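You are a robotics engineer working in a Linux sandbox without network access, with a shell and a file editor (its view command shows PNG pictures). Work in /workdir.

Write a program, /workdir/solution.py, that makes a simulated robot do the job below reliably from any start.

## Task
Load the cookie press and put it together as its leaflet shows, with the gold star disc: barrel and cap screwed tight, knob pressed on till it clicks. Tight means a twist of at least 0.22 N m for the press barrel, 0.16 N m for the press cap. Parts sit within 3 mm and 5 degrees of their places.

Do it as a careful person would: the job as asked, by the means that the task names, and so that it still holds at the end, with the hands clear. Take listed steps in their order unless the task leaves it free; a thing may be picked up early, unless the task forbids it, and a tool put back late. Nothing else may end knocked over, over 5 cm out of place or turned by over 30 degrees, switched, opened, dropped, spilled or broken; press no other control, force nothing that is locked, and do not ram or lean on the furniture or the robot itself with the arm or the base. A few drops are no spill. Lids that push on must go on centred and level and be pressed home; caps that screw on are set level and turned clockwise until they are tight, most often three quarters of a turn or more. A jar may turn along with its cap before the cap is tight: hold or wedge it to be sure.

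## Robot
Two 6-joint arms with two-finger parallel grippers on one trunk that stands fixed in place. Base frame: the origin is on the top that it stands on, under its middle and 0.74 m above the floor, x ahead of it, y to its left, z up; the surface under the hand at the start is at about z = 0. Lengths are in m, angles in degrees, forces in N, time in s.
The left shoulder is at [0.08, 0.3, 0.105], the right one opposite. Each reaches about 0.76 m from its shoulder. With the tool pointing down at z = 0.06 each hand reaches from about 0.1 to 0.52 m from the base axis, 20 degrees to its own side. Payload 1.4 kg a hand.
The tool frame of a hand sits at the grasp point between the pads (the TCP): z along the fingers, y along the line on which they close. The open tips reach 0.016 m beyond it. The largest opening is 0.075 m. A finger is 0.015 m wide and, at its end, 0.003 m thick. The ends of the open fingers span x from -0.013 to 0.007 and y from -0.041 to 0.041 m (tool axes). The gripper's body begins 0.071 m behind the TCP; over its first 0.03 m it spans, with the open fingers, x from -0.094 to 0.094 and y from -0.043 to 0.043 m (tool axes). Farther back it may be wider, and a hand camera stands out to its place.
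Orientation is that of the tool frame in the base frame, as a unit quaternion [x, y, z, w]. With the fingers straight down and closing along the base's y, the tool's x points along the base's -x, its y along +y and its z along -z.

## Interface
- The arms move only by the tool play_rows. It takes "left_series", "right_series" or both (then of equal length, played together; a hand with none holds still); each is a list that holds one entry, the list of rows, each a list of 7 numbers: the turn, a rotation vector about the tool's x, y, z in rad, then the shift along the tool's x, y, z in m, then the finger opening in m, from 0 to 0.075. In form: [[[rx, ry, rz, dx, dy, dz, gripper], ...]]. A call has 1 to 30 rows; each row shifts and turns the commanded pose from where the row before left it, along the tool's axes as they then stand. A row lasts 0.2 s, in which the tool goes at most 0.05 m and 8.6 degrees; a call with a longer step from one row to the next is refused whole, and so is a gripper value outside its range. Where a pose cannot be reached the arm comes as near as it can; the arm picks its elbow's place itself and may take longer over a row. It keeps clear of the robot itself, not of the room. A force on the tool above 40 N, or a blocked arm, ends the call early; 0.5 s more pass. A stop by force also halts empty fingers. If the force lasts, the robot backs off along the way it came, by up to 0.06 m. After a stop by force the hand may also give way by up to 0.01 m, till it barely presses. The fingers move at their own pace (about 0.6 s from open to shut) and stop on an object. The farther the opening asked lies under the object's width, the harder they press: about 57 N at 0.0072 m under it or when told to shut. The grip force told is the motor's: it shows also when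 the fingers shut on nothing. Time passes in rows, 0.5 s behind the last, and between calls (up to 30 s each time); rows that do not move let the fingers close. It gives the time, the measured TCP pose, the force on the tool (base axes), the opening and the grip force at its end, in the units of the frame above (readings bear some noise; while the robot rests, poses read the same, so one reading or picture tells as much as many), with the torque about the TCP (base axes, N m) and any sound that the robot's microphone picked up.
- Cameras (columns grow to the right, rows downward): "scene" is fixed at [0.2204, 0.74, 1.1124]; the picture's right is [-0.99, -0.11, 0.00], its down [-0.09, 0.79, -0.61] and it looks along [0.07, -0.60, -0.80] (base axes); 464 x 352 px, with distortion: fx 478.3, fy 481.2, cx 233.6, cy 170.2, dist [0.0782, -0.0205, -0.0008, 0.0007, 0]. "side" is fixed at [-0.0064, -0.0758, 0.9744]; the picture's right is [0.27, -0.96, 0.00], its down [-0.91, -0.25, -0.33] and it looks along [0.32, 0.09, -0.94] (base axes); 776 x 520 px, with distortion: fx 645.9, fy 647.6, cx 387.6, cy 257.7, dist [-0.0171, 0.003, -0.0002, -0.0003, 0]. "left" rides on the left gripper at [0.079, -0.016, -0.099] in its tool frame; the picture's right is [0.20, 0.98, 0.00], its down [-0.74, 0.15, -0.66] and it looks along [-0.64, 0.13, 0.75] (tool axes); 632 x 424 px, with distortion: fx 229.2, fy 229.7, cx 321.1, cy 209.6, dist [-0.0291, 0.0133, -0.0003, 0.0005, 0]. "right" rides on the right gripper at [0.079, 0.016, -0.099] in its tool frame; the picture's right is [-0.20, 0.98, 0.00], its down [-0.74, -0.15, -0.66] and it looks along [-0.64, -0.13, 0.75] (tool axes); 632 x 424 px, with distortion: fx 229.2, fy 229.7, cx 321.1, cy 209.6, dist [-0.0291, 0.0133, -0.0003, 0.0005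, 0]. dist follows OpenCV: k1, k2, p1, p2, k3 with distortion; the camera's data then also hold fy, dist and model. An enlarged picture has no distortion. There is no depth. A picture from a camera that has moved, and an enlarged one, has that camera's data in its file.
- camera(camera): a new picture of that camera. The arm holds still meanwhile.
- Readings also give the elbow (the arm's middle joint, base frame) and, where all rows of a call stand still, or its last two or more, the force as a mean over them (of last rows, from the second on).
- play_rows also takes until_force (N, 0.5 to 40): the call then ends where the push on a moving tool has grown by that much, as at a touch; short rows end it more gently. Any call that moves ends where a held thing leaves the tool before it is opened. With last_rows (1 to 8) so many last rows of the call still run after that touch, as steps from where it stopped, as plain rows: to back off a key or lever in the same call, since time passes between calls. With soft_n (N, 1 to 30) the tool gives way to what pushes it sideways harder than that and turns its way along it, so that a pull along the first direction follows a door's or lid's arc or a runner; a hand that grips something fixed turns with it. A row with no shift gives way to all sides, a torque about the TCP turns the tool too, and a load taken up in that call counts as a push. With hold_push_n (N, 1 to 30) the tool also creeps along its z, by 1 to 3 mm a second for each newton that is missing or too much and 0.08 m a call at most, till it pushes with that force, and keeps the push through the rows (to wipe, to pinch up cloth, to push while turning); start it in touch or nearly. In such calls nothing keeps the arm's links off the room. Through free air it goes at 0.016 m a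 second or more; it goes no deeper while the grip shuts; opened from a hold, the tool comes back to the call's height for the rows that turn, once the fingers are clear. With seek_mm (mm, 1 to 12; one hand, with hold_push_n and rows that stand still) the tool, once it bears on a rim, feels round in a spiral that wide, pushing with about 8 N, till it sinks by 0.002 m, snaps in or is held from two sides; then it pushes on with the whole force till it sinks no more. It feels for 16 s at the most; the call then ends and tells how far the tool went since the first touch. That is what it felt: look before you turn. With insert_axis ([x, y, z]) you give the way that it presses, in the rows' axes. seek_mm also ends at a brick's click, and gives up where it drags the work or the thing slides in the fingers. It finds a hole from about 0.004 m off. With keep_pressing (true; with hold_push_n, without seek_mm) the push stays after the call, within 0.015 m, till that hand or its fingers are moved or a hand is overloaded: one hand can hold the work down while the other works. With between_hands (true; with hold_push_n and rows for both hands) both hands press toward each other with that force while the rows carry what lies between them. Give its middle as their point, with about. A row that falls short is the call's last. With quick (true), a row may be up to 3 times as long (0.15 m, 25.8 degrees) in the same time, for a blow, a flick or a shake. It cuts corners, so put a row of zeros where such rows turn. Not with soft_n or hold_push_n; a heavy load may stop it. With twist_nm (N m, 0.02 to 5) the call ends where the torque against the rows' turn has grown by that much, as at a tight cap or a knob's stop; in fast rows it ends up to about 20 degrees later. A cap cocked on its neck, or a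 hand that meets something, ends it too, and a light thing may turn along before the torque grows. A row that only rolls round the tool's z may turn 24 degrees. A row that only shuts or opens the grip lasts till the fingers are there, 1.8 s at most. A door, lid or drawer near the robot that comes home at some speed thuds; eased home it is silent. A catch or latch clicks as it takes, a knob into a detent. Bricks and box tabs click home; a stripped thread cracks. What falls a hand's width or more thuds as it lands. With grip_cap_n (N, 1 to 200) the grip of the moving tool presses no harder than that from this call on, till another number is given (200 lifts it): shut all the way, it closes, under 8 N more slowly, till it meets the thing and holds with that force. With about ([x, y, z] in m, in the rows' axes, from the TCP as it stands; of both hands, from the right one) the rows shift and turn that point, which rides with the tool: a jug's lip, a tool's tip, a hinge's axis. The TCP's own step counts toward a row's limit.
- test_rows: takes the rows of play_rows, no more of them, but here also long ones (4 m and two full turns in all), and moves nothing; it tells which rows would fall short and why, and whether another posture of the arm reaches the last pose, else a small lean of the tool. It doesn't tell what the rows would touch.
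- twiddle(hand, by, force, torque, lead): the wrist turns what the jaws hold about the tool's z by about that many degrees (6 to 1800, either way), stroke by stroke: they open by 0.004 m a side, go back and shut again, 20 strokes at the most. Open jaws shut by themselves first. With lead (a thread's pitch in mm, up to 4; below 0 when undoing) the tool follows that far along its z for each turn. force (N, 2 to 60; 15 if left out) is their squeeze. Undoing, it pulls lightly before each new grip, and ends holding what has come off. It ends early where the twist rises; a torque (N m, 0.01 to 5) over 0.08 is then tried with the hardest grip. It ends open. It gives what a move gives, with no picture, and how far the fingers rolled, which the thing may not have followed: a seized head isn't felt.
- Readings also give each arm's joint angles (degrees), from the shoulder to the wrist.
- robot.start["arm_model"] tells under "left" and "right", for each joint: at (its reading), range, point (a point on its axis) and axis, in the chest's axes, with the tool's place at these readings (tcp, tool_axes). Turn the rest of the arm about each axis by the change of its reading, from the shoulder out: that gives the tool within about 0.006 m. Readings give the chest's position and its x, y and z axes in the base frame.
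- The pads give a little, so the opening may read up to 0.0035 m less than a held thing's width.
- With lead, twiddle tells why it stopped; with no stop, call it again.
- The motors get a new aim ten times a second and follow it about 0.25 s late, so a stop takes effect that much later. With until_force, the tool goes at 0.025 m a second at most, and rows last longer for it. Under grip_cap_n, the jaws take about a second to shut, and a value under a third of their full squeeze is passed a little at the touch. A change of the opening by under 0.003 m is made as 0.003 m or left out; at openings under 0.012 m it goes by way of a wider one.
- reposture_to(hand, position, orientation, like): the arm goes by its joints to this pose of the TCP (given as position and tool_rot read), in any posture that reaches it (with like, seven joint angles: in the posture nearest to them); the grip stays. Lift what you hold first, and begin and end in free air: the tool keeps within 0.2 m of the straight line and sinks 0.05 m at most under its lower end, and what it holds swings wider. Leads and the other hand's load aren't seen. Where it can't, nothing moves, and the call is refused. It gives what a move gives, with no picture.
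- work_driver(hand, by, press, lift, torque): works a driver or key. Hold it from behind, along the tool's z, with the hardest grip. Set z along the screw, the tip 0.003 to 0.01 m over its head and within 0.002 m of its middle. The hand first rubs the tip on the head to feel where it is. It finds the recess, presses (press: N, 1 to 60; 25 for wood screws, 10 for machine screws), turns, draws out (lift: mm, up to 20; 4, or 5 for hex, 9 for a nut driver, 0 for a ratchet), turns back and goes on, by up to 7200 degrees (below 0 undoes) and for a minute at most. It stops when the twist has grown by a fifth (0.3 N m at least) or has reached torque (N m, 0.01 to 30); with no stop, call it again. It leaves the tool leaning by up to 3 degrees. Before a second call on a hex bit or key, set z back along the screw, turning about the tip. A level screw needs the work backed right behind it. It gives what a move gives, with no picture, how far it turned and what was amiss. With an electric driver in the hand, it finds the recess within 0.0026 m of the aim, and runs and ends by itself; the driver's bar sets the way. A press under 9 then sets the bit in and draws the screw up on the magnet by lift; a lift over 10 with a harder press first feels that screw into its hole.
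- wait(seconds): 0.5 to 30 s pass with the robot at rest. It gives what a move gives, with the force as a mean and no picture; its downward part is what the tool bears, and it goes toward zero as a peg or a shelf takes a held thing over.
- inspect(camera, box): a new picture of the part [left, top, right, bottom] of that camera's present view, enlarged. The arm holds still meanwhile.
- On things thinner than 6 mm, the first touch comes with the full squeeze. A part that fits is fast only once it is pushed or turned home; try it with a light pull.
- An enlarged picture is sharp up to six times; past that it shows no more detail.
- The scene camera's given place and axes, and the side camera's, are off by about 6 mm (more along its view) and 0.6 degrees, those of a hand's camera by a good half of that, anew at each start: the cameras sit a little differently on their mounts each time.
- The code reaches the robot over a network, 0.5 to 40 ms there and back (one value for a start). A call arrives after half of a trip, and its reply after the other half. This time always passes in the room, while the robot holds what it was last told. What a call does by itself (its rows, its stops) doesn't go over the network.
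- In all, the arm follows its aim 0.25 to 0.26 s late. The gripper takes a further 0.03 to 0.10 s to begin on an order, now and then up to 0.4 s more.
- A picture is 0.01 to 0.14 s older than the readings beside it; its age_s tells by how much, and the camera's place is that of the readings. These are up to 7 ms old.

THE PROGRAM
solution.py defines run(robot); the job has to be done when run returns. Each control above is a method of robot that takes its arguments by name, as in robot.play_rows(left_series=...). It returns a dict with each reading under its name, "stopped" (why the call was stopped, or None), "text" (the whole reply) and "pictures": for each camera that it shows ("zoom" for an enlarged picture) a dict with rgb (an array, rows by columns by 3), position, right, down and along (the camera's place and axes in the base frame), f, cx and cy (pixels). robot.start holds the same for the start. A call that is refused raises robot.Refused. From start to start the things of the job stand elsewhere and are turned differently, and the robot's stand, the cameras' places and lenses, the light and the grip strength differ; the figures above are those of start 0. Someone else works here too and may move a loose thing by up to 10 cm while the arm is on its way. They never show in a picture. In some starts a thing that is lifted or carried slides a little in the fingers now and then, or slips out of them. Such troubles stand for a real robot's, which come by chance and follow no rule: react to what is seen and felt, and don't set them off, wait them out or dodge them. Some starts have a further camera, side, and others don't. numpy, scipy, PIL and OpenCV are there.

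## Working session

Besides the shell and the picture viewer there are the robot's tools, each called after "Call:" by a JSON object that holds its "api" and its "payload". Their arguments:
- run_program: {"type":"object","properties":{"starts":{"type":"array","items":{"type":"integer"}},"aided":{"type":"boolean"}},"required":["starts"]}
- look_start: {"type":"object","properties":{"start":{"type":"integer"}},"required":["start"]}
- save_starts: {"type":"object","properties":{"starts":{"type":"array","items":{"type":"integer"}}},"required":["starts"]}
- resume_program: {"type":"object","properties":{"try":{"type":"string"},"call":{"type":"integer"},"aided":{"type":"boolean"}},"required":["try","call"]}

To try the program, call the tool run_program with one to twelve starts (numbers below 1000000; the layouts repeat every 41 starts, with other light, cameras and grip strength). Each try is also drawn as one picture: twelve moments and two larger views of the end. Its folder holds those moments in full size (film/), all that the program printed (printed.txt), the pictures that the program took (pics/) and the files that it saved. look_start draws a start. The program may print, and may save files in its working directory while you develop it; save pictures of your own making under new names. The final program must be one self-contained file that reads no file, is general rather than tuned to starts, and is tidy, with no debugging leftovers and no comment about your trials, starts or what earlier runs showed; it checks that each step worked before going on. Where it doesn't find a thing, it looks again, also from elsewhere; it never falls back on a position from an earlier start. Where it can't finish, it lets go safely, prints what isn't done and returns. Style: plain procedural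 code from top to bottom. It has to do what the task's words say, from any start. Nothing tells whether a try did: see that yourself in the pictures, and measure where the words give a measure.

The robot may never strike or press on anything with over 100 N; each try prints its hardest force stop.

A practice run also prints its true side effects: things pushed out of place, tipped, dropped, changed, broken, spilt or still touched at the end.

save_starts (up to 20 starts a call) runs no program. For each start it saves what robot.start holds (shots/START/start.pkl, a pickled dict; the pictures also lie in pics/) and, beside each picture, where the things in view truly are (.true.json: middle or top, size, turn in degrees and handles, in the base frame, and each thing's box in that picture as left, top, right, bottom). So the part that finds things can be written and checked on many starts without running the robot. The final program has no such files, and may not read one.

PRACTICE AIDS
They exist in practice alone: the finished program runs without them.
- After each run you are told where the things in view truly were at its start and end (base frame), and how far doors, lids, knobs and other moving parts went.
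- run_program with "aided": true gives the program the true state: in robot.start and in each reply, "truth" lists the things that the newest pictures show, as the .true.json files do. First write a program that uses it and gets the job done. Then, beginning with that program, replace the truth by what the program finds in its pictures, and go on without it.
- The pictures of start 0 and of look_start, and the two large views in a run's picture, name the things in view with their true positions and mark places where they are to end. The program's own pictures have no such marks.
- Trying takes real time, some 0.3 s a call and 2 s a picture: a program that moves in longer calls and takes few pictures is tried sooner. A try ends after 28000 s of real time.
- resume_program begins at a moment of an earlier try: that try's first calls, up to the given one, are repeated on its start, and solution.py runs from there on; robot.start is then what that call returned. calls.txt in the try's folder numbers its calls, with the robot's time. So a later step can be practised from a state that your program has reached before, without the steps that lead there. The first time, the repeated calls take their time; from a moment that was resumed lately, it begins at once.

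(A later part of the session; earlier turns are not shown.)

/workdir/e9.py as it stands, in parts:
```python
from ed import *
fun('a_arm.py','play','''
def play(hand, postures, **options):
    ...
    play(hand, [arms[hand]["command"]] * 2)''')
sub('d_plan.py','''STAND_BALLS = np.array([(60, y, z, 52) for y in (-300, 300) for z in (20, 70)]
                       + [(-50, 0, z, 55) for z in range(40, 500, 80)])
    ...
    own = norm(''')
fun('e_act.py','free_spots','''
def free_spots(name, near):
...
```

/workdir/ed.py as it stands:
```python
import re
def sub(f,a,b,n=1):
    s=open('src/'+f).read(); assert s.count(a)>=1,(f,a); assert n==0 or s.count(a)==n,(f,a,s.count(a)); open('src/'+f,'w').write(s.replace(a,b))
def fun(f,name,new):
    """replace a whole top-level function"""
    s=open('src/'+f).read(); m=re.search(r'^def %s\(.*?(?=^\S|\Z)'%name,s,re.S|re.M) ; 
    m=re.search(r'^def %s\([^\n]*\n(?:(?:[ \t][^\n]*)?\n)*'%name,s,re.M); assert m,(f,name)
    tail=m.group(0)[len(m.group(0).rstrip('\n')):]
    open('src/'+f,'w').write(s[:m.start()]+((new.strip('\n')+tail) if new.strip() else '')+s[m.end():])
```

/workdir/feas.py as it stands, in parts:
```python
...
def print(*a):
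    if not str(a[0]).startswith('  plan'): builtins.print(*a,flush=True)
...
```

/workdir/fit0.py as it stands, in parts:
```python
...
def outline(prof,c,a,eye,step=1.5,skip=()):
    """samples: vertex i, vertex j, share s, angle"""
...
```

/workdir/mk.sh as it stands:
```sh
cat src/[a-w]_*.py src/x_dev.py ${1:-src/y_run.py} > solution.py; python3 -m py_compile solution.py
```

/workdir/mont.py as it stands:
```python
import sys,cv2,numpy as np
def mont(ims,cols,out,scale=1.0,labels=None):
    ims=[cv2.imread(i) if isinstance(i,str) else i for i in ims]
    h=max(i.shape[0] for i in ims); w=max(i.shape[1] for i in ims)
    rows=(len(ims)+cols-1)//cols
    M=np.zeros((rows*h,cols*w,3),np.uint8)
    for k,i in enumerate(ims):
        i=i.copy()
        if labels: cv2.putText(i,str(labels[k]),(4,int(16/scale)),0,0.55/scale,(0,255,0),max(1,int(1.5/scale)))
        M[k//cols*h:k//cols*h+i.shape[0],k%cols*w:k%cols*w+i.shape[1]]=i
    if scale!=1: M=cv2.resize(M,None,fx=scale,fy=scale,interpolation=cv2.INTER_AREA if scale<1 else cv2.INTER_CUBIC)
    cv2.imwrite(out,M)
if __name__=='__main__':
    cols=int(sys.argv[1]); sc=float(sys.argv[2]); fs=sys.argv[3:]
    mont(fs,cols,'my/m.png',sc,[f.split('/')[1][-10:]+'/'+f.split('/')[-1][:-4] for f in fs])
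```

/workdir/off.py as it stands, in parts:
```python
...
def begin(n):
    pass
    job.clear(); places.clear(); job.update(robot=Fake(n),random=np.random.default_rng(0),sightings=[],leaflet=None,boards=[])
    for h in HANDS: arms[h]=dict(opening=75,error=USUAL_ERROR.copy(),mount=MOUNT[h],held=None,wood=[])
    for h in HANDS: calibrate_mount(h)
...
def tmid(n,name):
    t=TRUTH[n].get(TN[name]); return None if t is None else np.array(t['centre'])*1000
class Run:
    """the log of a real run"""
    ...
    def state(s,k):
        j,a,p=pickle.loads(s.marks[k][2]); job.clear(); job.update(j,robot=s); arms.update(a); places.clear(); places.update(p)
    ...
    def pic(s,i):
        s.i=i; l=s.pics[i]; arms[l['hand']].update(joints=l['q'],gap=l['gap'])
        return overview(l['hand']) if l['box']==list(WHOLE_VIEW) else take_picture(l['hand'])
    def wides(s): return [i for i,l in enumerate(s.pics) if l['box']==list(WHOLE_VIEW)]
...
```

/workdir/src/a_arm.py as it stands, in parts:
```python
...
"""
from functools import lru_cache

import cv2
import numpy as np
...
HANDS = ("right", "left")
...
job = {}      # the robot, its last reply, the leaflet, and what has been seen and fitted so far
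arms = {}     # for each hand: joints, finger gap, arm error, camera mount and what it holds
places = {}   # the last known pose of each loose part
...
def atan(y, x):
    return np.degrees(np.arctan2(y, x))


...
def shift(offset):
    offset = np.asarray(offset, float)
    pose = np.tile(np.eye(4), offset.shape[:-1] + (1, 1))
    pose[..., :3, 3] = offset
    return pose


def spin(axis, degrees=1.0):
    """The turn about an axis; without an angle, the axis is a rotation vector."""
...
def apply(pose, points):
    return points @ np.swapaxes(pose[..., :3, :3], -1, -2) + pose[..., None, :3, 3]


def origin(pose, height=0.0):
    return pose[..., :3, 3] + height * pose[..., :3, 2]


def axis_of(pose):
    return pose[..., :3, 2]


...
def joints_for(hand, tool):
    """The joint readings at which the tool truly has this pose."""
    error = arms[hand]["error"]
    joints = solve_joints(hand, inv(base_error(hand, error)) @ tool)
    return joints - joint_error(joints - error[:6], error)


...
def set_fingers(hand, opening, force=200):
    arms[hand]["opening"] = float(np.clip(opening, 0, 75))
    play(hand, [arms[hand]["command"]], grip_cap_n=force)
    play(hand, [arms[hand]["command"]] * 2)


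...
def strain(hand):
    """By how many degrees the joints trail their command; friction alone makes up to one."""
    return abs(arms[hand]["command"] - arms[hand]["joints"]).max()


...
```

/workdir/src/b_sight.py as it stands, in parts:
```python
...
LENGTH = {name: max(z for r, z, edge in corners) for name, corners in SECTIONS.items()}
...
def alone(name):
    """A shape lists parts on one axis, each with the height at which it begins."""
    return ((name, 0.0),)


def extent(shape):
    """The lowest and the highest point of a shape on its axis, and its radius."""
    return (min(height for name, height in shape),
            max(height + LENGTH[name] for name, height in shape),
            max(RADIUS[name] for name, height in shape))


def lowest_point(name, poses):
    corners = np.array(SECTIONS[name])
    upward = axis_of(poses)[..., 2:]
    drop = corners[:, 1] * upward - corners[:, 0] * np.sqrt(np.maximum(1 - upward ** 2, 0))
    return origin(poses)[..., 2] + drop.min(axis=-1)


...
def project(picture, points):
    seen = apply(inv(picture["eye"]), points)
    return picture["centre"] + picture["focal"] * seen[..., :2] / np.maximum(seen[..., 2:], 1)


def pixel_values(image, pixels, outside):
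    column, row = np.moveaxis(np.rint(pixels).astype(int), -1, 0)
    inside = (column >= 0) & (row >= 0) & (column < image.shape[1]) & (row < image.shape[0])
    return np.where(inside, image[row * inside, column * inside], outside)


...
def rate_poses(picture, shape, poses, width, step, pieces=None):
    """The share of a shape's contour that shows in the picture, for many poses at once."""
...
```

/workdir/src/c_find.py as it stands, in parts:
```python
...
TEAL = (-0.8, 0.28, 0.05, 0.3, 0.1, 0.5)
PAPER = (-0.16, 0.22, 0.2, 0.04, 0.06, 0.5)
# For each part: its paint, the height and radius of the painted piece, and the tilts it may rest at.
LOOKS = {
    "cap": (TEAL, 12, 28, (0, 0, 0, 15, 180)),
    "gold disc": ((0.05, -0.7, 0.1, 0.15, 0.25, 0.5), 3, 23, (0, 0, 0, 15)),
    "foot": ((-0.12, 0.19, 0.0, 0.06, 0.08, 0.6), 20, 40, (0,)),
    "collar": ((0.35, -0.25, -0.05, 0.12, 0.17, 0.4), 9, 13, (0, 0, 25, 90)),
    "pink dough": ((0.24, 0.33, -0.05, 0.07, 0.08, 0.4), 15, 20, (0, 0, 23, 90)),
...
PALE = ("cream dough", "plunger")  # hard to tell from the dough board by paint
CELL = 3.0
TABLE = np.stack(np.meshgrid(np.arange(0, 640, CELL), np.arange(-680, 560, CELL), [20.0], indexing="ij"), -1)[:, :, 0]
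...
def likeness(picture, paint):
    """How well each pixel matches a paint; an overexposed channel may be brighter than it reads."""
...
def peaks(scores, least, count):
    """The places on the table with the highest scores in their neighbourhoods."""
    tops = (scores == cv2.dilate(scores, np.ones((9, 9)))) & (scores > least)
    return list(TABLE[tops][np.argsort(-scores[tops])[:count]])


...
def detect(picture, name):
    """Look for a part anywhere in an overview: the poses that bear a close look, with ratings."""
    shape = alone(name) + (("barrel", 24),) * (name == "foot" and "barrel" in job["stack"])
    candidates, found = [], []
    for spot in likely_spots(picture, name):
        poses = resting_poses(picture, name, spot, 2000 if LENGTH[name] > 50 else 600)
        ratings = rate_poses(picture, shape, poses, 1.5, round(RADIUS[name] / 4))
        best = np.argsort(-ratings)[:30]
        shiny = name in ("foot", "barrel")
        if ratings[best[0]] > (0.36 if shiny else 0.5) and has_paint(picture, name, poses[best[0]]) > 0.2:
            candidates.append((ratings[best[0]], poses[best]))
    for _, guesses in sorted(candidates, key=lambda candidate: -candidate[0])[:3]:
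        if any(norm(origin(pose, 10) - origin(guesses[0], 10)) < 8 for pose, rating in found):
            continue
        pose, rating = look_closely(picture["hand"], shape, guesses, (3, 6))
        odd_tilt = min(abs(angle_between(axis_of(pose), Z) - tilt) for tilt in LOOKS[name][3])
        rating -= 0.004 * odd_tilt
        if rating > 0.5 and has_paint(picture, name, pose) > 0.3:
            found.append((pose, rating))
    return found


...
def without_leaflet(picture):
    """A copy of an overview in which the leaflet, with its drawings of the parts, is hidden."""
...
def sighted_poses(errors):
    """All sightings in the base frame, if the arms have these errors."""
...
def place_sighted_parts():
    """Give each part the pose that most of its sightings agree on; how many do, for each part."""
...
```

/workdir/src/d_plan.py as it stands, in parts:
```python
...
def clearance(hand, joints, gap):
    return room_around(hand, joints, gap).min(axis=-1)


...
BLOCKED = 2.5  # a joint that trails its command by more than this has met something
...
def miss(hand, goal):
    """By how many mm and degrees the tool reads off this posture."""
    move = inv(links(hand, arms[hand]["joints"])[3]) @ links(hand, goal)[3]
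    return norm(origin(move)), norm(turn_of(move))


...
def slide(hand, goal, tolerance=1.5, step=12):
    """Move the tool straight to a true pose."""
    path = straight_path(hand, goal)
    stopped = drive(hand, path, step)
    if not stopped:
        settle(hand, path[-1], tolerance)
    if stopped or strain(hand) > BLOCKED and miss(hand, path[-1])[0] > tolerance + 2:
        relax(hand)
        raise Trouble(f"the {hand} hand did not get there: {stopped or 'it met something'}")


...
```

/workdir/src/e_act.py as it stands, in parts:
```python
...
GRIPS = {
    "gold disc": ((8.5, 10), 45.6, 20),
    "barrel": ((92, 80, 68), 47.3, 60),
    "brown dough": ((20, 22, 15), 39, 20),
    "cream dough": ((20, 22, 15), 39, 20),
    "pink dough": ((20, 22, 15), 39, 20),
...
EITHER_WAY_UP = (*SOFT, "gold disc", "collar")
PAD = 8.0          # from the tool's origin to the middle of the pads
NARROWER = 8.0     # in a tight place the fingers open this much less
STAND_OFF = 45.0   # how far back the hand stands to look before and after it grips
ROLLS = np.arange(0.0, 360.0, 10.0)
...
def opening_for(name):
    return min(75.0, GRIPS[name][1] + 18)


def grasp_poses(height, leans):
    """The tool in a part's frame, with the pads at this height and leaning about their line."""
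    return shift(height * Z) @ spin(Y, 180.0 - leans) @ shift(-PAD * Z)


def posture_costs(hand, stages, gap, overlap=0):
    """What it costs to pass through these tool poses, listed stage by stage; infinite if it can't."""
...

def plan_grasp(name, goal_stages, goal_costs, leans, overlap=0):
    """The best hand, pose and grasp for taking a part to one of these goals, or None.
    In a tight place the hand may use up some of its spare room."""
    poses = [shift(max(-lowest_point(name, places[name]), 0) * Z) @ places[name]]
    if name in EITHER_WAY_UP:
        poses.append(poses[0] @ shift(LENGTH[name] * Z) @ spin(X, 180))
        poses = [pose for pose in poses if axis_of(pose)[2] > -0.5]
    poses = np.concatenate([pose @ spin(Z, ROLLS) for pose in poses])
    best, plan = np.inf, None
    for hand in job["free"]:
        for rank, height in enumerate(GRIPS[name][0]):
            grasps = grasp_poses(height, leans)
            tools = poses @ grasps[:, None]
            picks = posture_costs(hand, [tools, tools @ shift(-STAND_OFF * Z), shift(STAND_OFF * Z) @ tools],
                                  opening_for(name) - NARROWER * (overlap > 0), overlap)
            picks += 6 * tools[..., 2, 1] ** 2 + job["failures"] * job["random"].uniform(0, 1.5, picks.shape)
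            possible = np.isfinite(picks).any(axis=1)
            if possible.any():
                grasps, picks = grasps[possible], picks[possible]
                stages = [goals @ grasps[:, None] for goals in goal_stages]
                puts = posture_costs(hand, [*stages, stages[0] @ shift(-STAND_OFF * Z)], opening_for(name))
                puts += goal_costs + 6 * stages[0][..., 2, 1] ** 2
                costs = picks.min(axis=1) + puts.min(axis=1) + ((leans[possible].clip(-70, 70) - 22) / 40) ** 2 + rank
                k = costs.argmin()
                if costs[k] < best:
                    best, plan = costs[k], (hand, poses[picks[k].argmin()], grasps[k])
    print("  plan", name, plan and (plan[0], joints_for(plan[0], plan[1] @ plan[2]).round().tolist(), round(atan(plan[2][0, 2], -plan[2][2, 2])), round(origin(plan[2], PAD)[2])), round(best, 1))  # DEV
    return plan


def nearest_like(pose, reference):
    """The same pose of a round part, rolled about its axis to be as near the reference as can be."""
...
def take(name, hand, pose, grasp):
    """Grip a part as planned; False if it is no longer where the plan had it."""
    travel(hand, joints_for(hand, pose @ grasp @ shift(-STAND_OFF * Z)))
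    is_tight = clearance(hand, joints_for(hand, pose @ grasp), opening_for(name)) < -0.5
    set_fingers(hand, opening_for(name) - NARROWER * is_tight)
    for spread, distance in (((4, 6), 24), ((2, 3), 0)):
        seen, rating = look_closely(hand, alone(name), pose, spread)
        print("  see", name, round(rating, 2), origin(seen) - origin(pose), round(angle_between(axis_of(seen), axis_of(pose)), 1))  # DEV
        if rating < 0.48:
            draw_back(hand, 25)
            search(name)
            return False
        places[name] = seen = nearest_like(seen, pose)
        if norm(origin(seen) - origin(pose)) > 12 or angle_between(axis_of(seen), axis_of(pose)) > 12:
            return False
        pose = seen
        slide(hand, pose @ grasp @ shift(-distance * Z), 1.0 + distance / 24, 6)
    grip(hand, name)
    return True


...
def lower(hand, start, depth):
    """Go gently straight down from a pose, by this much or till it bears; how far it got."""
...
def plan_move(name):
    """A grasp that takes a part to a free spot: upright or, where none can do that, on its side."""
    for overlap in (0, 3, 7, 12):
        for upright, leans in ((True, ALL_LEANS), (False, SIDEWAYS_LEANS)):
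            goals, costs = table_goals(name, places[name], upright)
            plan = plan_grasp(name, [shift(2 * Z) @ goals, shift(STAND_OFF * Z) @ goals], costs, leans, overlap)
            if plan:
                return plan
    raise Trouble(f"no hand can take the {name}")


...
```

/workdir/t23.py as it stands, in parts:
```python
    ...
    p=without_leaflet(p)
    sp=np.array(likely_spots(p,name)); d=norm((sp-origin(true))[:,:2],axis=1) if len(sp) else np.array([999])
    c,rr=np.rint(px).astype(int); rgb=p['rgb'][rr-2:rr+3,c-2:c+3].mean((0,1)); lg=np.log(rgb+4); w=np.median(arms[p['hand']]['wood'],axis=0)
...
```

```bash
cd /workdir && cat > t36.py <<'E'
from off import *
for d in sorted(glob.glob('runs/03[5678]_*')+glob.glob('runs/040_*')):
    try: r=Run(os.path.basename(d)); r.state(0)
    except Exception: continue
    out=[]
    for i in r.wides()[12:]:
        l=r.pics[i]
        if l['tag'] in (None,'surveyed') or l['foot'] is None: continue
        true=origin(l['foot'])
        p=r.pic(i); arms[p['hand']]['wood'].pop(); p=without_leaflet(p); eye=origin(p['eye'])
        vis=pixel_values(p['open'],project(p,true[None]),0)[0] and norm(true-eye)<520 and apply(inv(p['eye']),true[None])[0,2]>0
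        if not vis or len(out)>7: continue
        px=project(p,TABLE); ok=(norm(TABLE-eye,axis=-1)<520)&(pixel_values(p['open'],px,0)>0); ok[1::2,::2]=0; ok[::2,1::2]=0
        s=l['tag'][:5]
        for shape in (alone('foot'),(('foot',0),('barrel',24))):
            sc=np.zeros(ok.shape); sc[ok]=rate_poses(p,shape,shift(TABLE[ok]*[1,1,0]),2.0,10)
            near=norm((TABLE-true)[...,:2],axis=-1)<14
            s+=' %.2f/%.2f'%(sc[near].max(),sc[norm((TABLE-true)[...,:2],axis=-1)>30].max())
        out.append(s)
    if out: print(d[5:],' | '.join(out))
E
python3 t36.py
```

```text
036_start2 brown 0.51/0.55 0.61/0.41 | brown 0.67/0.51 0.69/0.42 | brown 0.59/0.51 0.52/0.40 | brown 0.67/0.48 0.72/0.39 | brown 0.56/0.45 0.50/0.40 | brown 0.46/0.46 0.50/0.37
036_start3 gold  0.37/0.61 0.39/0.43 | gold  0.20/0.45 0.21/0.40 | gold  0.08/0.50 0.10/0.39 | gold  0.11/0.65 0.13/0.54 | gold  0.17/0.56 0.15/0.42 | gold  0.30/0.49 0.29/0.44 | gold  0.06/0.53 0.15/0.40 | gold  0.15/0.59 0.22/0.52
037_start23 cream 0.31/0.48 0.33/0.39 | cream 0.10/0.46 0.10/0.42
037_start7 gold  0.58/0.38 0.47/0.37 | gold  0.64/0.54 0.61/0.45 | gold  0.78/0.48 0.52/0.38 | gold  0.82/0.42 0.53/0.40 | gold  0.75/0.46 0.50/0.39 | gold  0.76/0.46 0.49/0.36
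040_start3 colla 0.66/0.57 0.64/0.43
040_start7 gold  0.57/0.38 0.49/0.39 | gold  0.65/0.54 0.59/0.47
```

```bash
cd /workdir && cat > e1.py <<'E'
from ed import *
fun('c_find.py','likely_spots','''
def outline_ratings(picture, shape, height, cells):
    """How well a shape's outline shows, if it stands with this height in line with cells of the table."""
    eye, ratings = origin(picture["eye"]), np.zeros(cells.shape)
    if cells.any():
        rays = TABLE[cells] - eye
        poses = shift(eye + rays * (height + 3 - eye[2]) / rays[:, 2:] - height * Z)
        ratings[cells] = rate_poses(picture, shape, poses, 2.0, round(extent(shape)[2] / 3.5))
    return ratings


def likely_spots(picture, name, shape):
    """Where a patch of a part's paint and size shows or, if its paint tells little, its outline."""
    paint, height, radius, tilts = LOOKS[name]
    pixels = np.float32(project(picture, TABLE))
    in_view = (norm(TABLE - origin(picture["eye"]), axis=-1) < 520) & (pixel_values(picture["open"], pixels, 0) > 0)
    if name == "foot":
        return peaks(outline_ratings(picture, shape, height, in_view), 0.58 if len(shape) == 1 else 0.47, 2)
    from_above = cv2.remap(likeness(picture, paint), pixels, None, cv2.INTER_LINEAR)
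    patch, ground = (cv2.GaussianBlur(from_above, (0, 0), share * radius / CELL) for share in (0.6, 1.3))
    spots = peaks((patch - 0.8 * ground) * in_view, 0.02, 6)
    if name in PALE:
        spots += peaks(outline_ratings(picture, shape, height, in_view & (patch > 0.15)), 0.4, 3)
    return spots
''')
sub('c_find.py','for spot in likely_spots(picture, name):','for spot in likely_spots(picture, name, shape):')
sub('c_find.py','''    "foot": ((-0.12, 0.19, 0.0, 0.06, 0.08, 0.6), 20, 40, (0,)),''','''    "foot": (MIRROR, 20, 40, (0,)),''')
sub('c_find.py','''PAPER = (''','''MIRROR = (0.0, 0.0, 0.0, 9.0, 9.0, 9.0)
PAPER = (''')
E
python3 e1.py; sed -i 's/likely_spots(p,name)/likely_spots(p,name,alone(name))/' t23.py; cat t6.py
```

```text
exec(open('/workdir/off.py').read())
POSE={**pickle.load(open('my/pose_a.pk','rb')),**pickle.load(open('my/pose_b.pk','rb'))}
for n in [int(a) for a in sys.argv[2:]]:
    begin(n); R=job['robot']; W=[]; t=time.time()
    for h in HANDS:
        for k in range(5):
            R.at(h,('wide',k)); survey_view(h,W)
    L=job['leaflet']; T=TRUTH[n]['cookie press leaflet']; c=place_sighted_parts(); o=[]
    for name in LOOKS:
        if name not in places: o.append(name+' MISSING'); continue
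        if tmid(n,name) is None: continue
        e=norm(origin(places[name],LENGTH[name]/2)-tmid(n,name)); a=angle_between(axis_of(places[name]),axis_of(POSE[n,name][0])) if (n,name) in POSE else 0
        if 'dough' in name or 'disc' in name or name=='collar': a=min(a,180-a)
        if e>8 or a>6: o.append(f'{name} {e:.0f}mm {a:.0f}deg')
    print(n,(origin(L)-np.array(T['centre'])*[1000,1000,0]+[96.5,0,0])[:2].round(),round(time.time()-t),R.n,[int(v) for v in c.values()],len(job['sightings']),o,flush=True)
```

```bash
cd /workdir; (python3 t6.py x 0 5 1 13 16 19 > my/f1.txt 2>&1; python3 t6.py x 23 25 3 30 7 9 >> my/f1.txt 2>&1) & sed -n '/== call.*collar/,$p' runs/040_start16/dev.txt | cut -c1-330 | head -24; echo; sed -n '/== call.*surveyed/,/== call.*gold/p' runs/040_start23/dev.txt | cut -c1-170
```

```text
== call 764 collar cpu 119
  plan knob None inf
  plan knob None inf
  plan knob None inf
  plan knob ('right', [-57.0, -21.0, 143.0, 66.0, -2.0, 25.0], -10, 24) 4.3
  see knob 0.83 [ 1.2  -1.06  0.34] 1.2
  see knob 0.82 [ 0.18 -0.33 -0.01] 0.1
  [771] None | right hand out of reach, approached as far as the arm can: row 1 (row 1: the arm would meet the robot's body; short by 0.004 m and 0.0 degrees)
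trouble: the right hand did not get there: out of reach
  plan knob None inf
  plan knob None inf
  plan knob None inf
  plan knob ('right', [-58.0, -20.0, 143.0, 66.0, -3.0, 23.0], -10, 24) 5.2
  see knob 0.84 [-0.16  0.63 -0.02] 0.2
  see knob 0.83 [ 0.51 -0.23 -0.13] 0.3
  [781] None | right hand out of reach, approached as far as the arm can: row 3 (row 3: the arm would meet the robot's body; short by 0.003 m and 0.0 degrees)
trouble: the right hand did not get there: out of reach
  plan knob None inf
  plan knob None inf
  plan knob None inf
  plan knob ('right', [-58.0, -20.0, 143.0, 66.0, -3.0, 24.0], -10, 24) 5.7
  see knob 0.83 [-0.58 -0.05  0.19] 0.2
  see knob 0.82 [ 0.25 -0.09 -0.11] 0.2
  [791] None | right hand out of reach, approached as far as the arm can: row 4 (row 4: the arm would meet the robot's body; short by 0.004 m and 0.0 degrees)

== call 132 surveyed cpu 54
  plan gold disc ('right', [59.0, 20.0, 101.0, 51.0, -3.0, -31.0], 17, 9) 3.5
  see gold disc 0.77 [-1.38  3.79  3.71] 11.6
  see gold disc 0.77 [ 1.33  0.04 -1.12] 1.2
  held gold disc 0.84 [ 5.6  -0.26 15.49] [-0.32 -0.01 -0.95] was [ 4.78  1.16 17.19] gap 45.5
  press foot 0.82 [ 265.78 -173.77   -0.4 ] [-0.1  -0.16]
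  aim 48 [-0.69 -2.43 -6.11] 0.2
  press foot 0.82 [ 266.28 -173.58   -0.22] [-0.18 -0.26]
  aim 48 [-0.07  0.51  1.13] 0.14
  press foot 0.81 [ 266.28 -173.55   -0.25] [-0.18 -0.28]
  aim 38.044437879398615 [-0.03  0.56 -8.88] 0.18
  press foot 0.81 [ 266.2  -173.66   -0.11] [-0.22 -0.24]
  aim 38.044437879398615 [-0.43 -0.15 -0.39] 0.06
  lower 1.5 [ 1.55  1.56 -0.79] [-0.16 -0.26 -0.18  0.02 -0.    0.01]
  height gold disc [ 265.5  -173.17   -0.33] rest 0.83 0.41 [0. 0.] part 0.43 0.23 [-0.5  8. ]
  askew gold disc 0.73 [ 268.18 -171.68   26.38] [-0.2  -0.16  0.97] 0.9429039
trouble: the gold disc is not in its seat
  press foot 0.68 [ 266.24 -173.49   -0.3 ] [-0.12 -0.28]
  plan gold disc ('left', [-62.0, 43.0, 65.0, 51.0, 26.0, 57.0], 45, 8) 6.0
  see gold disc 0.68 [-2.5  -2.12  1.39] 3.5
  see gold disc 0.65 [0.08 0.45 0.79] 0.1
trouble: the left hand did not get there: it met something
trouble: the left hand can't get at the press
  plan gold disc ('right', [32.0, -24.0, 143.0, 31.0, 4.0, 24.0], 10, 8) 5.8
  see gold disc 0.6 [ 2.24  1.66 -2.07] 1.9
  see gold disc 0.57 [-0.07 -0.4  -0.24] 0.8
trouble: the gold disc is not in the fingers
trouble: the gold disc is not in the fingers
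  press foot 0.65 [ 251.68 -178.03   -0.35] [ 0.04 -0.25]
  height gold disc [ 251.7  -178.03   -0.45] rest 0.86 0.45 [0. 0.] part 0.86 0.55 [-1.  -1.5]
  hole 0.35
== call 218 gold disc cpu 63
```

```bash
cd /workdir && cat > e1.py <<'E'
from ed import *
fun('e_act.py','grasp_poses','''
def grasp_poses(height, leans, cant=0):
    """The tool in a part's frame, with the pads at this height and leaning about their line."""
    return shift(height * Z) @ spin(X, cant) @ spin(Y, 180.0 - leans) @ shift(-PAD * Z)
''')
fun('e_act.py','plan_grasp','''
def plan_grasp(name, goal_stages, goal_costs, leans, overlap=0):
    """The best hand, pose and grasp for taking a part to one of these goals, or None.
    In a tight place the hand may use up some of its spare room, and take the knob at a slant."""
    poses = [shift(max(-lowest_point(name, places[name]), 0) * Z) @ places[name]]
    if name in EITHER_WAY_UP:
        poses.append(poses[0] @ shift(LENGTH[name] * Z) @ spin(X, 180))
        poses = [pose for pose in poses if axis_of(pose)[2] > -0.5]
    poses = np.concatenate([pose @ spin(Z, ROLLS) for pose in poses])
    cants = (0, -14, 14) if overlap and name == "knob" else (0,)
    best, plan = np.inf, None
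    for hand, (rank, height), cant in product(job["free"], enumerate(GRIPS[name][0]), cants):
        grasps = grasp_poses(height, leans, cant)
        tools = poses @ grasps[:, None]
        stages = [tools, tools @ shift(-STAND_OFF * Z), shift(STAND_OFF * Z) @ tools]
        picks = posture_costs(hand, stages, opening_for(name) - NARROWER * (overlap > 0), overlap)
        picks += 6 * tools[..., 2, 1] ** 2 + job["failures"] * job["random"].uniform(0, 1.5, picks.shape)
        possible = np.isfinite(picks).any(axis=1)
        if possible.any():
            grasps, picks = grasps[possible], picks[possible]
            stages = [goals @ grasps[:, None] for goals in goal_stages]
            puts = posture_costs(hand, [*stages, stages[0] @ shift(-STAND_OFF * Z)], opening_for(name))
            puts += goal_costs + 6 * stages[0][..., 2, 1] ** 2
            costs = picks.min(axis=1) + puts.min(axis=1) + rank
            costs += ((leans[possible].clip(-70, 70) - 22) / 40) ** 2
            k = costs.argmin()
            if costs[k] < best:
                best, plan = costs[k], (hand, poses[picks[k].argmin()], grasps[k])
    print("  plan", name, plan and (plan[0], joints_for(plan[0], plan[1] @ plan[2]).round().tolist(), round(atan(plan[2][0, 2], -plan[2][2, 2])), round(origin(plan[2], PAD)[2])), round(best, 1), overlap)  # DEV
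    return plan
''')
sub('a_arm.py','from functools import lru_cache\n','from functools import lru_cache\nfrom itertools import product\n')
sub('e_act.py','for overlap in (0, 3, 7, 12):','for overlap in (0, 1, 4, 8, 12):')
sub('e_act.py','''    is_tight = clearance(hand, joints_for(hand, pose @ grasp), opening_for(name)) < -0.5
    set_fingers(hand, opening_for(name) - NARROWER * is_tight)
''','''    is_tight = clearance(hand, joints_for(hand, pose @ grasp), opening_for(name)) < -0.2
    set_fingers(hand, opening_for(name) - NARROWER * is_tight)
''')
sub('d_plan.py','    if stopped or strain(hand) > BLOCKED and miss(hand, path[-1])[0] > tolerance + 2:','    if (stopped or strain(hand) > BLOCKED) and miss(hand, path[-1])[0] > tolerance + 2:')
E
python3 e1.py; sleep 200; cat my/f1.txt; python3 - <<'E'
from off import *
r=Run('040_start16'); r.state(-1); job['failures']=0
print(origin(places['knob'])); h,p,g=plan_move('knob'); print(axis_of(g), clearance(h,joints_for(h,p@g),48))
E
```

```text
Traceback (most recent call last):
  File "/workdir/t6.py", line 7, in <module>
    R.at(h,('wide',k)); survey_view(h,W)
                        ~~~~~~~~~~~^^^^^
  File "/workdir/src/c_find.py", line 277, in survey_view
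    note_sightings(without_leaflet(overviews[-1]), STANDS_AT)
    ~~~~~~~~~~~~~~^^^^^^^^^^^^^^^^^^^^^^^^^^^^^^^^^^^^^^^^^^^
  File "/workdir/src/c_find.py", line 268, in note_sightings
    for pose, rating in detect(picture, name):
                        ~~~~~~^^^^^^^^^^^^^^^
  File "/workdir/src/c_find.py", line 131, in detect
    shape = alone(name) + (("barrel", 24),) * (name == "foot" and "barrel" in job["stack"])
                                                                              ~~~^^^^^^^^^
KeyError: 'stack'
Traceback (most recent call last):
  File "/workdir/t6.py", line 7, in <module>
    R.at(h,('wide',k)); survey_view(h,W)
                        ~~~~~~~~~~~^^^^^
  File "/workdir/src/c_find.py", line 277, in survey_view
    note_sightings(without_leaflet(overviews[-1]), STANDS_AT)
    ~~~~~~~~~~~~~~^^^^^^^^^^^^^^^^^^^^^^^^^^^^^^^^^^^^^^^^^^^
  File "/workdir/src/c_find.py", line 268, in note_sightings
    for pose, rating in detect(picture, name):
                        ~~~~~~^^^^^^^^^^^^^^^
  File "/workdir/src/c_find.py", line 131, in detect
    shape = alone(name) + (("barrel", 24),) * (name == "foot" and "barrel" in job["stack"])
                                                                              ~~~^^^^^^^^^
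KeyError: 'stack'
[ 135.3  -357.59   10.39]
  plan knob None inf 0
  plan knob None inf 0
  plan knob ('right', [-41.0, -12.0, 140.0, 68.0, 8.0, 33.0], -10, 20) -0.9 1
[-0.17 -0.24 -0.96] 3.3655527842160495
```

```bash
cd /workdir && sed -i "s/sightings=\[\],leaflet=None,boards=\[\])/sightings=[],leaflet=None,boards=[],stack={'foot':0})/" off.py
(timeout 550 python3 t6.py x 0 5 1 13 16 19 > my/f1.txt 2>&1) & timeout 550 python3 t6.py x 23 25 3 30 7 9; wait; cat my/f1.txt; sh mk.sh
```

```text
23 [-1.  1.] 33 70 [5, 3, 5, 2, 3, 1, 3, 0, 2, 3, 4, 5] 44 ['barrel MISSING', 'black disc 10mm 4deg']
25 [-0.  4.] 37 87 [1, 4, 4, 3, 3, 3, 3, 3, 3, 4, 3, 4] 43 []
3 [ 2. -5.] 41 97 [5, 3, 4, 4, 3, 3, 3, 0, 3, 4, 6, 5] 56 ['barrel MISSING']
30 [ 1. -4.] 35 76 [6, 5, 4, 5, 3, 3, 3, 1, 3, 3, 5, 6] 53 ['gold disc 3mm 14deg', 'black disc 9mm 2deg']
7 [ 2. -1.] 34 71 [4, 3, 4, 4, 3, 3, 3, 3, 2, 4, 3, 4] 43 []
9 [ 0. -3.] 35 81 [6, 5, 4, 6, 3, 3, 3, 3, 3, 3, 5, 4] 55 []
0 [3. 4.] 38 86 [5, 4, 4, 5, 3, 3, 3, 1, 3, 3, 5, 4] 49 ['plunger 9mm 0deg', 'silver disc 2mm 9deg']
5 [ 2. -4.] 35 78 [6, 3, 4, 6, 3, 3, 4, 3, 1, 3, 3, 3] 51 ['knob 8mm 108deg']
1 [ 2. -3.] 35 73 [6, 3, 3, 5, 3, 3, 3, 1, 3, 4, 3, 3] 50 []
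13 [ 3. -5.] 39 94 [5, 4, 3, 5, 3, 3, 3, 3, 3, 3, 5, 5] 52 []
16 [3. 2.] 34 68 [5, 3, 4, 4, 3, 3, 3, 2, 2, 3, 4, 5] 43 []
19 [-2. -1.] 34 74 [6, 2, 4, 5, 3, 3, 3, 2, 4, 4, 3, 4] 45 []
```

```bash
cd /workdir && cat > t37.py <<'E'
from off import *
print([k[:5] for k in LOOKS])
for d in sorted(sum([glob.glob('runs/%s_*'%a) for a in sys.argv[1:]],[])):
    try: r=Run(os.path.basename(d)); r.state(0)
    except Exception: continue
    c=place_sighted_parts(); names,poses,ratings,noise=sighted_poses([arms[h]['error'] for h in HANDS]); o=[]
    for name in LOOKS:
        t=tmid(r.n,name)
        if name not in places: o.append(name+' MISSING')
        elif t is not None and norm(origin(places[name],LENGTH[name]/2)-t)>9: o.append('%s %.0f'%(name,norm(origin(places[name],LENGTH[name]/2)-t)))
    print(d[5:].ljust(12),''.join('%2d'%v for v in c.values()),'barrel',ratings[names=='barrel'],o)
E
python3 t37.py 036 037 040
```

```text
['cap', 'gold ', 'foot', 'colla', 'pink ', 'brown', 'cream', 'barre', 'knob', 'plung', 'black', 'silve']
036_start1    6 5 3 7 3 3 3 3 3 3 3 1 barrel [0.65 0.62 0.61] []
036_start2    7 6 4 6 3 2 0 3 3 3 6 6 barrel [0.63 0.64 0.69] ['cream dough MISSING']
036_start3    6 6 2 4 3 3 3 1 3 3 6 5 barrel [0.73] []
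036_start5    6 4 3 5 3 3 3 3 3 3 3 5 barrel [0.6  0.58 0.66] []
037_start11   6 4 1 4 2 3 3 2 3 3 4 6 barrel [0.64 0.62] []
037_start15   6 5 2 5 3 3 4 3 2 4 5 6 barrel [0.62 0.64 0.68] []
037_start19   5 3 4 6 3 3 3 3 3 4 4 5 barrel [0.74 0.59 0.63] []
037_start23   5 4 4 3 3 3 3 2 3 4 6 6 barrel [0.62 0.71] []
037_start3    6 6 2 6 3 3 3 3 3 3 5 5 barrel [0.65 0.69 0.82] []
037_start7    7 4 3 5 3 3 3 3 3 4 6 6 barrel [0.73 0.6  0.56] []
040_start11   6 4 0 4 1 3 3 1 3 3 4 5 barrel [0.63] ['foot MISSING']
040_start16   6 4 3 6 3 3 3 2 3 3 5 6 barrel [0.73 0.61] []
040_start23   6 4 4 3 3 3 4 2 3 3 6 6 barrel [0.64 0.71] []
040_start3    6 6 1 6 3 3 3 3 3 3 4 5 barrel [0.72 0.74 0.82] []
040_start4    7 5 4 5 3 3 3 3 3 3 4 5 barrel [0.68 0.68 0.69] []
040_start7    6 4 3 6 3 3 3 3 3 3 6 6 barrel [0.64 0.67 0.59] []
```

Call:
{"api": "run_program", "payload": {"starts": [44,57,64,45,11,6]}}

```text
start 44: the program ran to its end; ended at 1078 s after 958 calls; force stops 0; side effects: none; picture: runs/041_start44/film.png
truly, at the start (base frame, m): cookie press foot middle [0.387, 0.031, 0.017], turned -38.0 degrees; gold star disc middle [0.367, 0.173, 0.02], turned -86.0 degrees; brown dough round middle [0.459, 0.278, 0.022], turned 124.0 degrees; cream dough round middle [0.361, 0.252, 0.022], turned -86.0 degrees; pink dough round middle [0.196, 0.135, 0.012], turned -58.0 degrees; press plunger middle [0.273, 0.007, 0.042], turned -43.0 degrees; orange stop collar middle [0.316, -0.23, 0.017], turned 116.0 degrees; press barrel middle [0.459, -0.19, 0.034], turned 120.0 degrees; press cap middle [0.35, -0.145, 0.018], turned -90.0 degrees; plunger knob middle [0.169, -0.15, 0.015], turned 79.0 degrees; dough board middle [0.364, 0.212, 0.009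], turned -86.0 degrees; black cross disc middle [0.448, 0.179, 0.02], turned -86.0 degrees; press parts board middle [0.355, -0.18, 0.005], turned -90.0 degrees; silver sun disc middle [0.285, 0.167, 0.02], turned -86.0 degrees; cookie press leaflet middle [0.627, 0.02, 0.133], turned -90.0 degrees
truly, at the end (base frame, m): cookie press foot middle [0.368, 0.055, 0.017], turned 133.0 degrees; gold star disc middle [0.369, 0.055, 0.022], turned 72.0 degrees; brown dough round middle [0.369, 0.055, 0.036], turned 88.0 degrees; cream dough round middle [0.368, 0.056, 0.06], turned -110.0 degrees; pink dough round middle [0.369, 0.056, 0.084], turned -91.0 degrees; press plunger middle [0.368, 0.054, 0.137], turned -17.0 degrees; orange stop collar middle [0.368, 0.055, 0.142], turned 147.0 degrees; press barrel middle [0.368, 0.055, 0.076], turned -62.0 degrees; press cap middle [0.368, 0.055, 0.127], turned 85.0 degrees; plunger knob middle [0.368, 0.054, 0.183], turned -91.0 degrees; dough board middle [0.364, 0.212, 0.009], turned -86.0 degrees; silver sun disc middle [0.285, 0.167, 0.02], turned -86.0 degrees; press parts board middle [0.355, -0.18, 0.005], turned -90.0 degrees; black cross disc middle [0.448, 0.179, 0.02], turned -86.0 degrees; yellow t-shirt middle [0.147, -0.794, 0.026], its own corners (two of the hem, then the upper outer ends) [[0.033, -0.815, 0.002], [0.114, -0.815, 0.001], [0.165, -0.737, 0.004], [0.151, -0.799, 0.027]], the middle of its top edge [0.058, -0.759, 0.004], 23% lying open
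[958] the cookie press is loaded and put together

start 57: the program ran to its end; ended at 1001 s after 885 calls; force stops 0; side effects: none; picture: runs/041_start57/film.png
truly, at the start (base frame, m): cookie press foot middle [0.221, -0.041, 0.017], turned -68.0 degrees; gold star disc middle [0.255, 0.08, 0.02], turned -90.0 degrees; brown dough round middle [0.339, 0.177, 0.022], turned 160.0 degrees; cream dough round middle [0.255, 0.16, 0.022], turned -90.0 degrees; pink dough round middle [0.294, -0.147, 0.012], turned -125.0 degrees; press plunger middle [0.404, -0.293, 0.045], turned 29.0 degrees; orange stop collar middle [0.25, -0.33, 0.017], turned -90.0 degrees; press barrel middle [0.403, -0.204, 0.026], turned 4.0 degrees; press cap middle [0.25, -0.245, 0.018], turned -90.0 degrees; plunger knob middle [0.134, -0.357, 0.025], turned -111.0 degrees; press parts board middle [0.255, -0.28, 0.005], turned -90.0 degrees; black cross disc middle [0.337, 0.08, 0.02], turned -90.0 degrees; cookie press leaflet middle [0.527, -0.08, 0.133], turned -90.0 degrees; dough board middle [0.255, 0.12, 0.009], turned -90.0 degrees; silver sun disc middle [0.173, 0.08, 0.02], turned -90.0 degrees
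truly, at the end (base frame, m): cookie press foot middle [0.209, -0.032, 0.017], turned 123.0 degrees; gold star disc middle [0.207, -0.033, 0.022], turned 100.0 degrees; brown dough round middle [0.209, -0.033, 0.036], turned 121.0 degrees; cream dough round middle [0.209, -0.032, 0.06], turned -80.0 degrees; pink dough round middle [0.208, -0.032, 0.084], turned -118.0 degrees; press plunger middle [0.208, -0.032, 0.137], turned 87.0 degrees; orange stop collar middle [0.209, -0.032, 0.142], turned 24.0 degrees; press barrel middle [0.209, -0.032, 0.076], turned -135.0 degrees; press cap middle [0.209, -0.032, 0.127], turned 83.0 degrees; plunger knob middle [0.208, -0.032, 0.183], turned 70.0 degrees; press parts board middle [0.255, -0.28, 0.005], turned -90.0 degrees; dough board middle [0.255, 0.12, 0.009], turned -90.0 degrees; black cross disc middle [0.337, 0.08, 0.02], turned -90.0 degrees; silver sun disc middle [0.173, 0.08, 0.02], turned -90.0 degrees; cookie press leaflet middle [0.528, -0.08, 0.133], turned -90.0 degrees
[885] the cookie press is loaded and put together

start 64: the program ran to its end; ended at 939 s after 855 calls; force stops 0; side effects: none; picture: runs/041_start64/film.png
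truly, at the start (base frame, m): cookie press foot middle [0.265, -0.173, 0.017], turned -145.0 degrees; gold star disc middle [0.255, -0.02, 0.02], turned -90.0 degrees; brown dough round middle [0.12, 0.093, 0.019], turned 157.0 degrees; cream dough round middle [0.209, 0.063, 0.022], turned -173.0 degrees; pink dough round middle [0.391, 0.097, 0.018], turned -107.0 degrees; press plunger middle [0.381, -0.502, 0.042], turned -78.0 degrees; orange stop collar middle [0.26, -0.415, 0.017], turned 92.0 degrees; press barrel middle [0.164, -0.453, 0.034], turned 3.0 degrees; press cap middle [0.25, -0.345, 0.018], turned -90.0 degrees; plunger knob middle [0.159, -0.347, 0.025], turned 12.0 degrees; press parts board middle [0.255, -0.38, 0.005], turned -90.0 degrees; dough board middle [0.255, 0.02, 0.009], turned -90.0 degrees; black cross disc middle [0.337, -0.02, 0.02], turned -90.0 degrees; silver sun disc middle [0.173, -0.02, 0.02], turned -90.0 degrees
truly, at the end (base frame, m): cookie press foot middle [0.259, -0.166, 0.017], turned 164.0 degrees; gold star disc middle [0.258, -0.166, 0.022], turned -158.0 degrees; brown dough round middle [0.26, -0.167, 0.036], turned -1.0 degrees; cream dough round middle [0.259, -0.167, 0.06], turned 109.0 degrees; pink dough round middle [0.259, -0.165, 0.084], turned 149.0 degrees; press plunger middle [0.259, -0.166, 0.137], turned -40.0 degrees; orange stop collar middle [0.259, -0.166, 0.142], turned -170.0 degrees; press barrel middle [0.259, -0.166, 0.076], turned 25.0 degrees; press cap middle [0.259, -0.166, 0.127], turned 101.0 degrees; plunger knob middle [0.259, -0.166, 0.183], turned 116.0 degrees; press parts board middle [0.255, -0.38, 0.005], turned -90.0 degrees; cookie press leaflet middle [0.502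, -0.195, 0.133], turned -91.0 degrees; black cross disc middle [0.337, -0.02, 0.02], turned -90.0 degrees; silver sun disc middle [0.173, -0.02, 0.02], turned -90.0 degrees; dough board middle [0.255, 0.02, 0.009], turned -90.0 degrees
[855] the cookie press is loaded and put together

start 45: the program ran to its end; ended at 1003 s after 906 calls; force stops 0; side effects: none; picture: runs/041_start45/film.png
truly, at the start (base frame, m): cookie press foot middle [0.372, 0.039, 0.017], turned 34.0 degrees; gold star disc middle [0.356, 0.177, 0.02], turned -87.0 degrees; brown dough round middle [0.236, 0.349, 0.012], turned -15.0 degrees; cream dough round middle [0.337, 0.238, 0.022], turned -76.0 degrees; pink dough round middle [0.268, 0.052, 0.012], turned -84.0 degrees; press plunger middle [0.273, -0.107, 0.052], turned -170.0 degrees; orange stop collar middle [0.373, -0.22, 0.017], turned 136.0 degrees; press barrel middle [0.282, -0.243, 0.035], turned -172.0 degrees; press cap middle [0.367, -0.149, 0.018], turned -89.0 degrees; plunger knob middle [0.447, -0.293, 0.015], turned 165.0 degrees; dough board middle [0.354, 0.217, 0.009], turned -87.0 degrees; black cross disc middle [0.438, 0.181, 0.02], turned -87.0 degrees; press parts board middle [0.373, -0.184, 0.005], turned -89.0 degrees; silver sun disc middle [0.274, 0.172, 0.02], turned -87.0 degrees; cookie press leaflet middle [0.618, -0.008, 0.133], turned -92.0 degrees
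truly, at the end (base frame, m): cookie press foot middle [0.368, 0.048, 0.017], turned -7.0 degrees; gold star disc middle [0.368, 0.047, 0.022], turned -136.0 degrees; brown dough round middle [0.368, 0.047, 0.036], turned -117.0 degrees; cream dough round middle [0.369, 0.047, 0.06], turned -108.0 degrees; pink dough round middle [0.369, 0.047, 0.084], turned -117.0 degrees; press plunger middle [0.368, 0.047, 0.137], turned -149.0 degrees; orange stop collar middle [0.368, 0.047, 0.142], turned 131.0 degrees; press barrel middle [0.368, 0.048, 0.076], turned 62.0 degrees; press cap middle [0.368, 0.048, 0.127], turned 98.0 degrees; plunger knob middle [0.368, 0.047, 0.183], turned -67.0 degrees; dough board middle [0.354, 0.217, 0.009], turned -87.0 degrees; silver sun disc middle [0.274, 0.172, 0.02], turned -87.0 degrees; press parts board middle [0.373, -0.184, 0.005], turned -89.0 degrees; black cross disc middle [0.438, 0.181, 0.02], turned -87.0 degrees; yellow t-shirt middle [0.147, -0.794, 0.026], its own corners (two of the hem, then the upper outer ends) [[0.033, -0.815, 0.002], [0.114, -0.815, 0.001], [0.165, -0.737, 0.004], [0.151, -0.799, 0.027]], the middle of its top edge [0.058, -0.759, 0.004], 23% lying open
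[192] trouble: the barrel is not in the fingers
[192] trouble: the barrel is not in the fingers
[906] the cookie press is loaded and put together

start 11: the program ran to its end; ended at 982 s after 863 calls; force stops 0; side effects: none; picture: runs/041_start11/film.png
truly, at the start (base frame, m): cookie press foot middle [0.278, -0.062, 0.017], turned 28.0 degrees; gold star disc middle [0.305, 0.13, 0.02], turned -90.0 degrees; brown dough round middle [0.462, 0.271, 0.012], turned -10.0 degrees; cream dough round middle [0.305, 0.21, 0.022], turned -90.0 degrees; pink dough round middle [0.139, 0.192, 0.012], turned -177.0 degrees; press plunger middle [0.208, -0.312, 0.052], turned -20.0 degrees; orange stop collar middle [0.354, -0.262, 0.017], turned -82.0 degrees; press barrel middle [0.284, -0.349, 0.03], turned -53.0 degrees; press cap middle [0.267, -0.218, 0.018], turned 9.0 degrees; plunger knob middle [0.139, -0.22, 0.015], turned -2.0 degrees; press parts board middle [0.305, -0.23, 0.005], turned -90.0 degrees; dough board middle [0.305, 0.17, 0.009], turned -90.0 degrees; black cross disc middle [0.387, 0.13, 0.02], turned -90.0 degrees; silver sun disc middle [0.223, 0.13, 0.02], turned -90.0 degrees; cookie press leaflet middle [0.578, -0.054, 0.133], turned -90.0 degrees
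truly, at the end (base frame, m): cookie press foot middle [0.269, -0.053, 0.017], turned -162.0 degrees; gold star disc middle [0.269, -0.052, 0.022], turned 63.0 degrees; brown dough round middle [0.27, -0.054, 0.036], turned -66.0 degrees; cream dough round middle [0.27, -0.053, 0.06], turned -143.0 degrees; pink dough round middle [0.27, -0.053, 0.084], turned 108.0 degrees; press plunger middle [0.269, -0.053, 0.137], turned 76.0 degrees; orange stop collar middle [0.269, -0.054, 0.142], turned -41.0 degrees; press barrel middle [0.269, -0.053, 0.076], turned 125.0 degrees; press cap middle [0.269, -0.053, 0.127], turned -174.0 degrees; plunger knob middle [0.269, -0.053, 0.183], turned 135.0 degrees; press parts board middle [0.305, -0.23, 0.005], turned -90.0 degrees; dough board middle [0.305, 0.17, 0.009], turned -90.0 degrees; silver sun disc middle [0.223, 0.13, 0.02], turned -90.0 degrees; black cross disc middle [0.387, 0.13, 0.02], turned -90.0 degrees
[863] the cookie press is loaded and put together

start 6: the program ran to its end; ended at 1034 s after 968 calls; force stops 0; side effects: none; picture: runs/041_start6/film.png
truly, at the start (base frame, m): cookie press foot middle [0.393, -0.017, 0.017], turned 168.0 degrees; gold star disc middle [0.355, 0.13, 0.02], turned -90.0 degrees; brown dough round middle [0.271, -0.045, 0.012], turned 122.0 degrees; cream dough round middle [0.326, 0.203, 0.022], turned 121.0 degrees; pink dough round middle [0.275, 0.306, 0.012], turned 154.0 degrees; press plunger middle [0.492, 0.047, 0.042], turned 102.0 degrees; orange stop collar middle [0.35, -0.28, 0.017], turned -90.0 degrees; press barrel middle [0.159, -0.056, 0.026], turned -50.0 degrees; press cap middle [0.35, -0.195, 0.018], turned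 -90.0 degrees; plunger knob middle [0.299, -0.3, 0.025], turned -79.0 degrees; press parts board middle [0.355, -0.23, 0.005], turned -90.0 degrees; dough board middle [0.355, 0.17, 0.009], turned -90.0 degrees; black cross disc middle [0.437, 0.13, 0.02], turned -90.0 degrees; silver sun disc middle [0.273, 0.13, 0.02], turned -90.0 degrees; cookie press leaflet middle [0.628, -0.02, 0.133], turned -90.0 degrees
truly, at the end (base frame, m): cookie press foot middle [0.399, -0.011, 0.017], turned 133.0 degrees; gold star disc middle [0.398, -0.01, 0.022], turned -145.0 degrees; brown dough round middle [0.4, -0.011, 0.036], turned 149.0 degrees; cream dough round middle [0.4, -0.011, 0.06], turned 101.0 degrees; pink dough round middle [0.399, -0.011, 0.084], turned 62.0 degrees; press plunger middle [0.399, -0.011, 0.137], turned 94.0 degrees; orange stop collar middle [0.399, -0.011, 0.142], turned -62.0 degrees; press barrel middle [0.399, -0.011, 0.076], turned 144.0 degrees; press cap middle [0.399, -0.011, 0.127], turned 108.0 degrees; plunger knob middle [0.399, -0.011, 0.183], turned 71.0 degrees; press parts board middle [0.355, -0.23, 0.005], turned -90.0 degrees; dough board middle [0.355, 0.17, 0.009], turned -90.0 degrees; silver sun disc middle [0.273, 0.13, 0.02], turned -90.0 degrees; black cross disc middle [0.437, 0.13, 0.02], turned -90.0 degrees
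[847] trouble: the knob did not click
[968] the cookie press is loaded and put together
```

```bash
cd /workdir; for s in 44 57 11; do echo "== $s"; grep 'stroke\|height barrel\|height cap\|== call.*\(barrel\|cap\)' runs/041_start$s/dev.txt | sed 's/ \+/ /g; s/rest.*part/part/' | awk '/stroke/{a[n++]=$0; next} {if(n){print a[n-1]}; n=0; print}' | cut -c1-150; done
```

```text
== 44
 stroke 18 0 [0.35 0.24 0.24 0.35 0.36 0.2 0.35 0.34 0.3 0.34 0.25 0.18] [-3.06 3.84 -5.13]
 height barrel [371.25 59.08 2.76] part 0.62 0.27 [0. 0.]
 stroke 22 21 [0.62] [-3.57 -5.36 -7.91]
 height barrel [369.21 55.99 2.75] part 0.61 0.26 [0. 0.]
== call 420 barrel cpu 73
 stroke 18 4 [0.1 0.17 0.14 0.08 0.13 0.27 0.3 0.42] [-6.05 0.31 -5.45]
 height cap [367.44 57.12 2.4 ] part 0.70 0.18 [0. 0.]
== call 733 cap cpu 100
== 57
 stroke 18 0 [0.24 0.34 0.29 0.19 0.27 0.3 0.28 0.32 0.37 0.26 0.36 0.3 0.43] [ 1.74 3.58 -3. ]
 height barrel [207.91 -29.38 -0.57] part 0.62 0.28 [0. 0.]
 stroke 22 23 [0.52] [-1.87 -4.62 -3.67]
 height barrel [205.74 -30.52 -0.16] part 0.64 0.29 [0. 0.]
== call 377 barrel cpu 70
 stroke 18 8 [0.12 0.12 0.12 0.2 0.32 0.3 ] [ 0.03 4.15 -3.74]
 height cap [207.03 -31.23 0.07] part 0.73 0.18 [0.5 0. ]
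== call 704 cap cpu 97
== 11
 stroke 18 0 [0.29 0.24 0.27 0.34 0.4 0.28 0.28 0.2 0.32 0.25 0.27 0.32 0.36] [ 4.27 -0.84 -2.93]
 height barrel [269.46 -52.52 -0. ] part 0.60 0.24 [0. 0.]
 stroke 22 21 [0.39 0.43] [-3.69 -4.58 -5.47]
 height barrel [268.71 -55.01 0.16] part 0.66 0.28 [0. 0.]
== call 362 barrel cpu 67
 stroke 18 6 [0.06 0.09 0.14 0.19 0.27 0.31 0.5 ] [-0.66 4.3 -4.28]
 height cap [268.87 -52.1 1.24] part 0.67 0.15 [0. 0.]
== call 689 cap cpu 92
```

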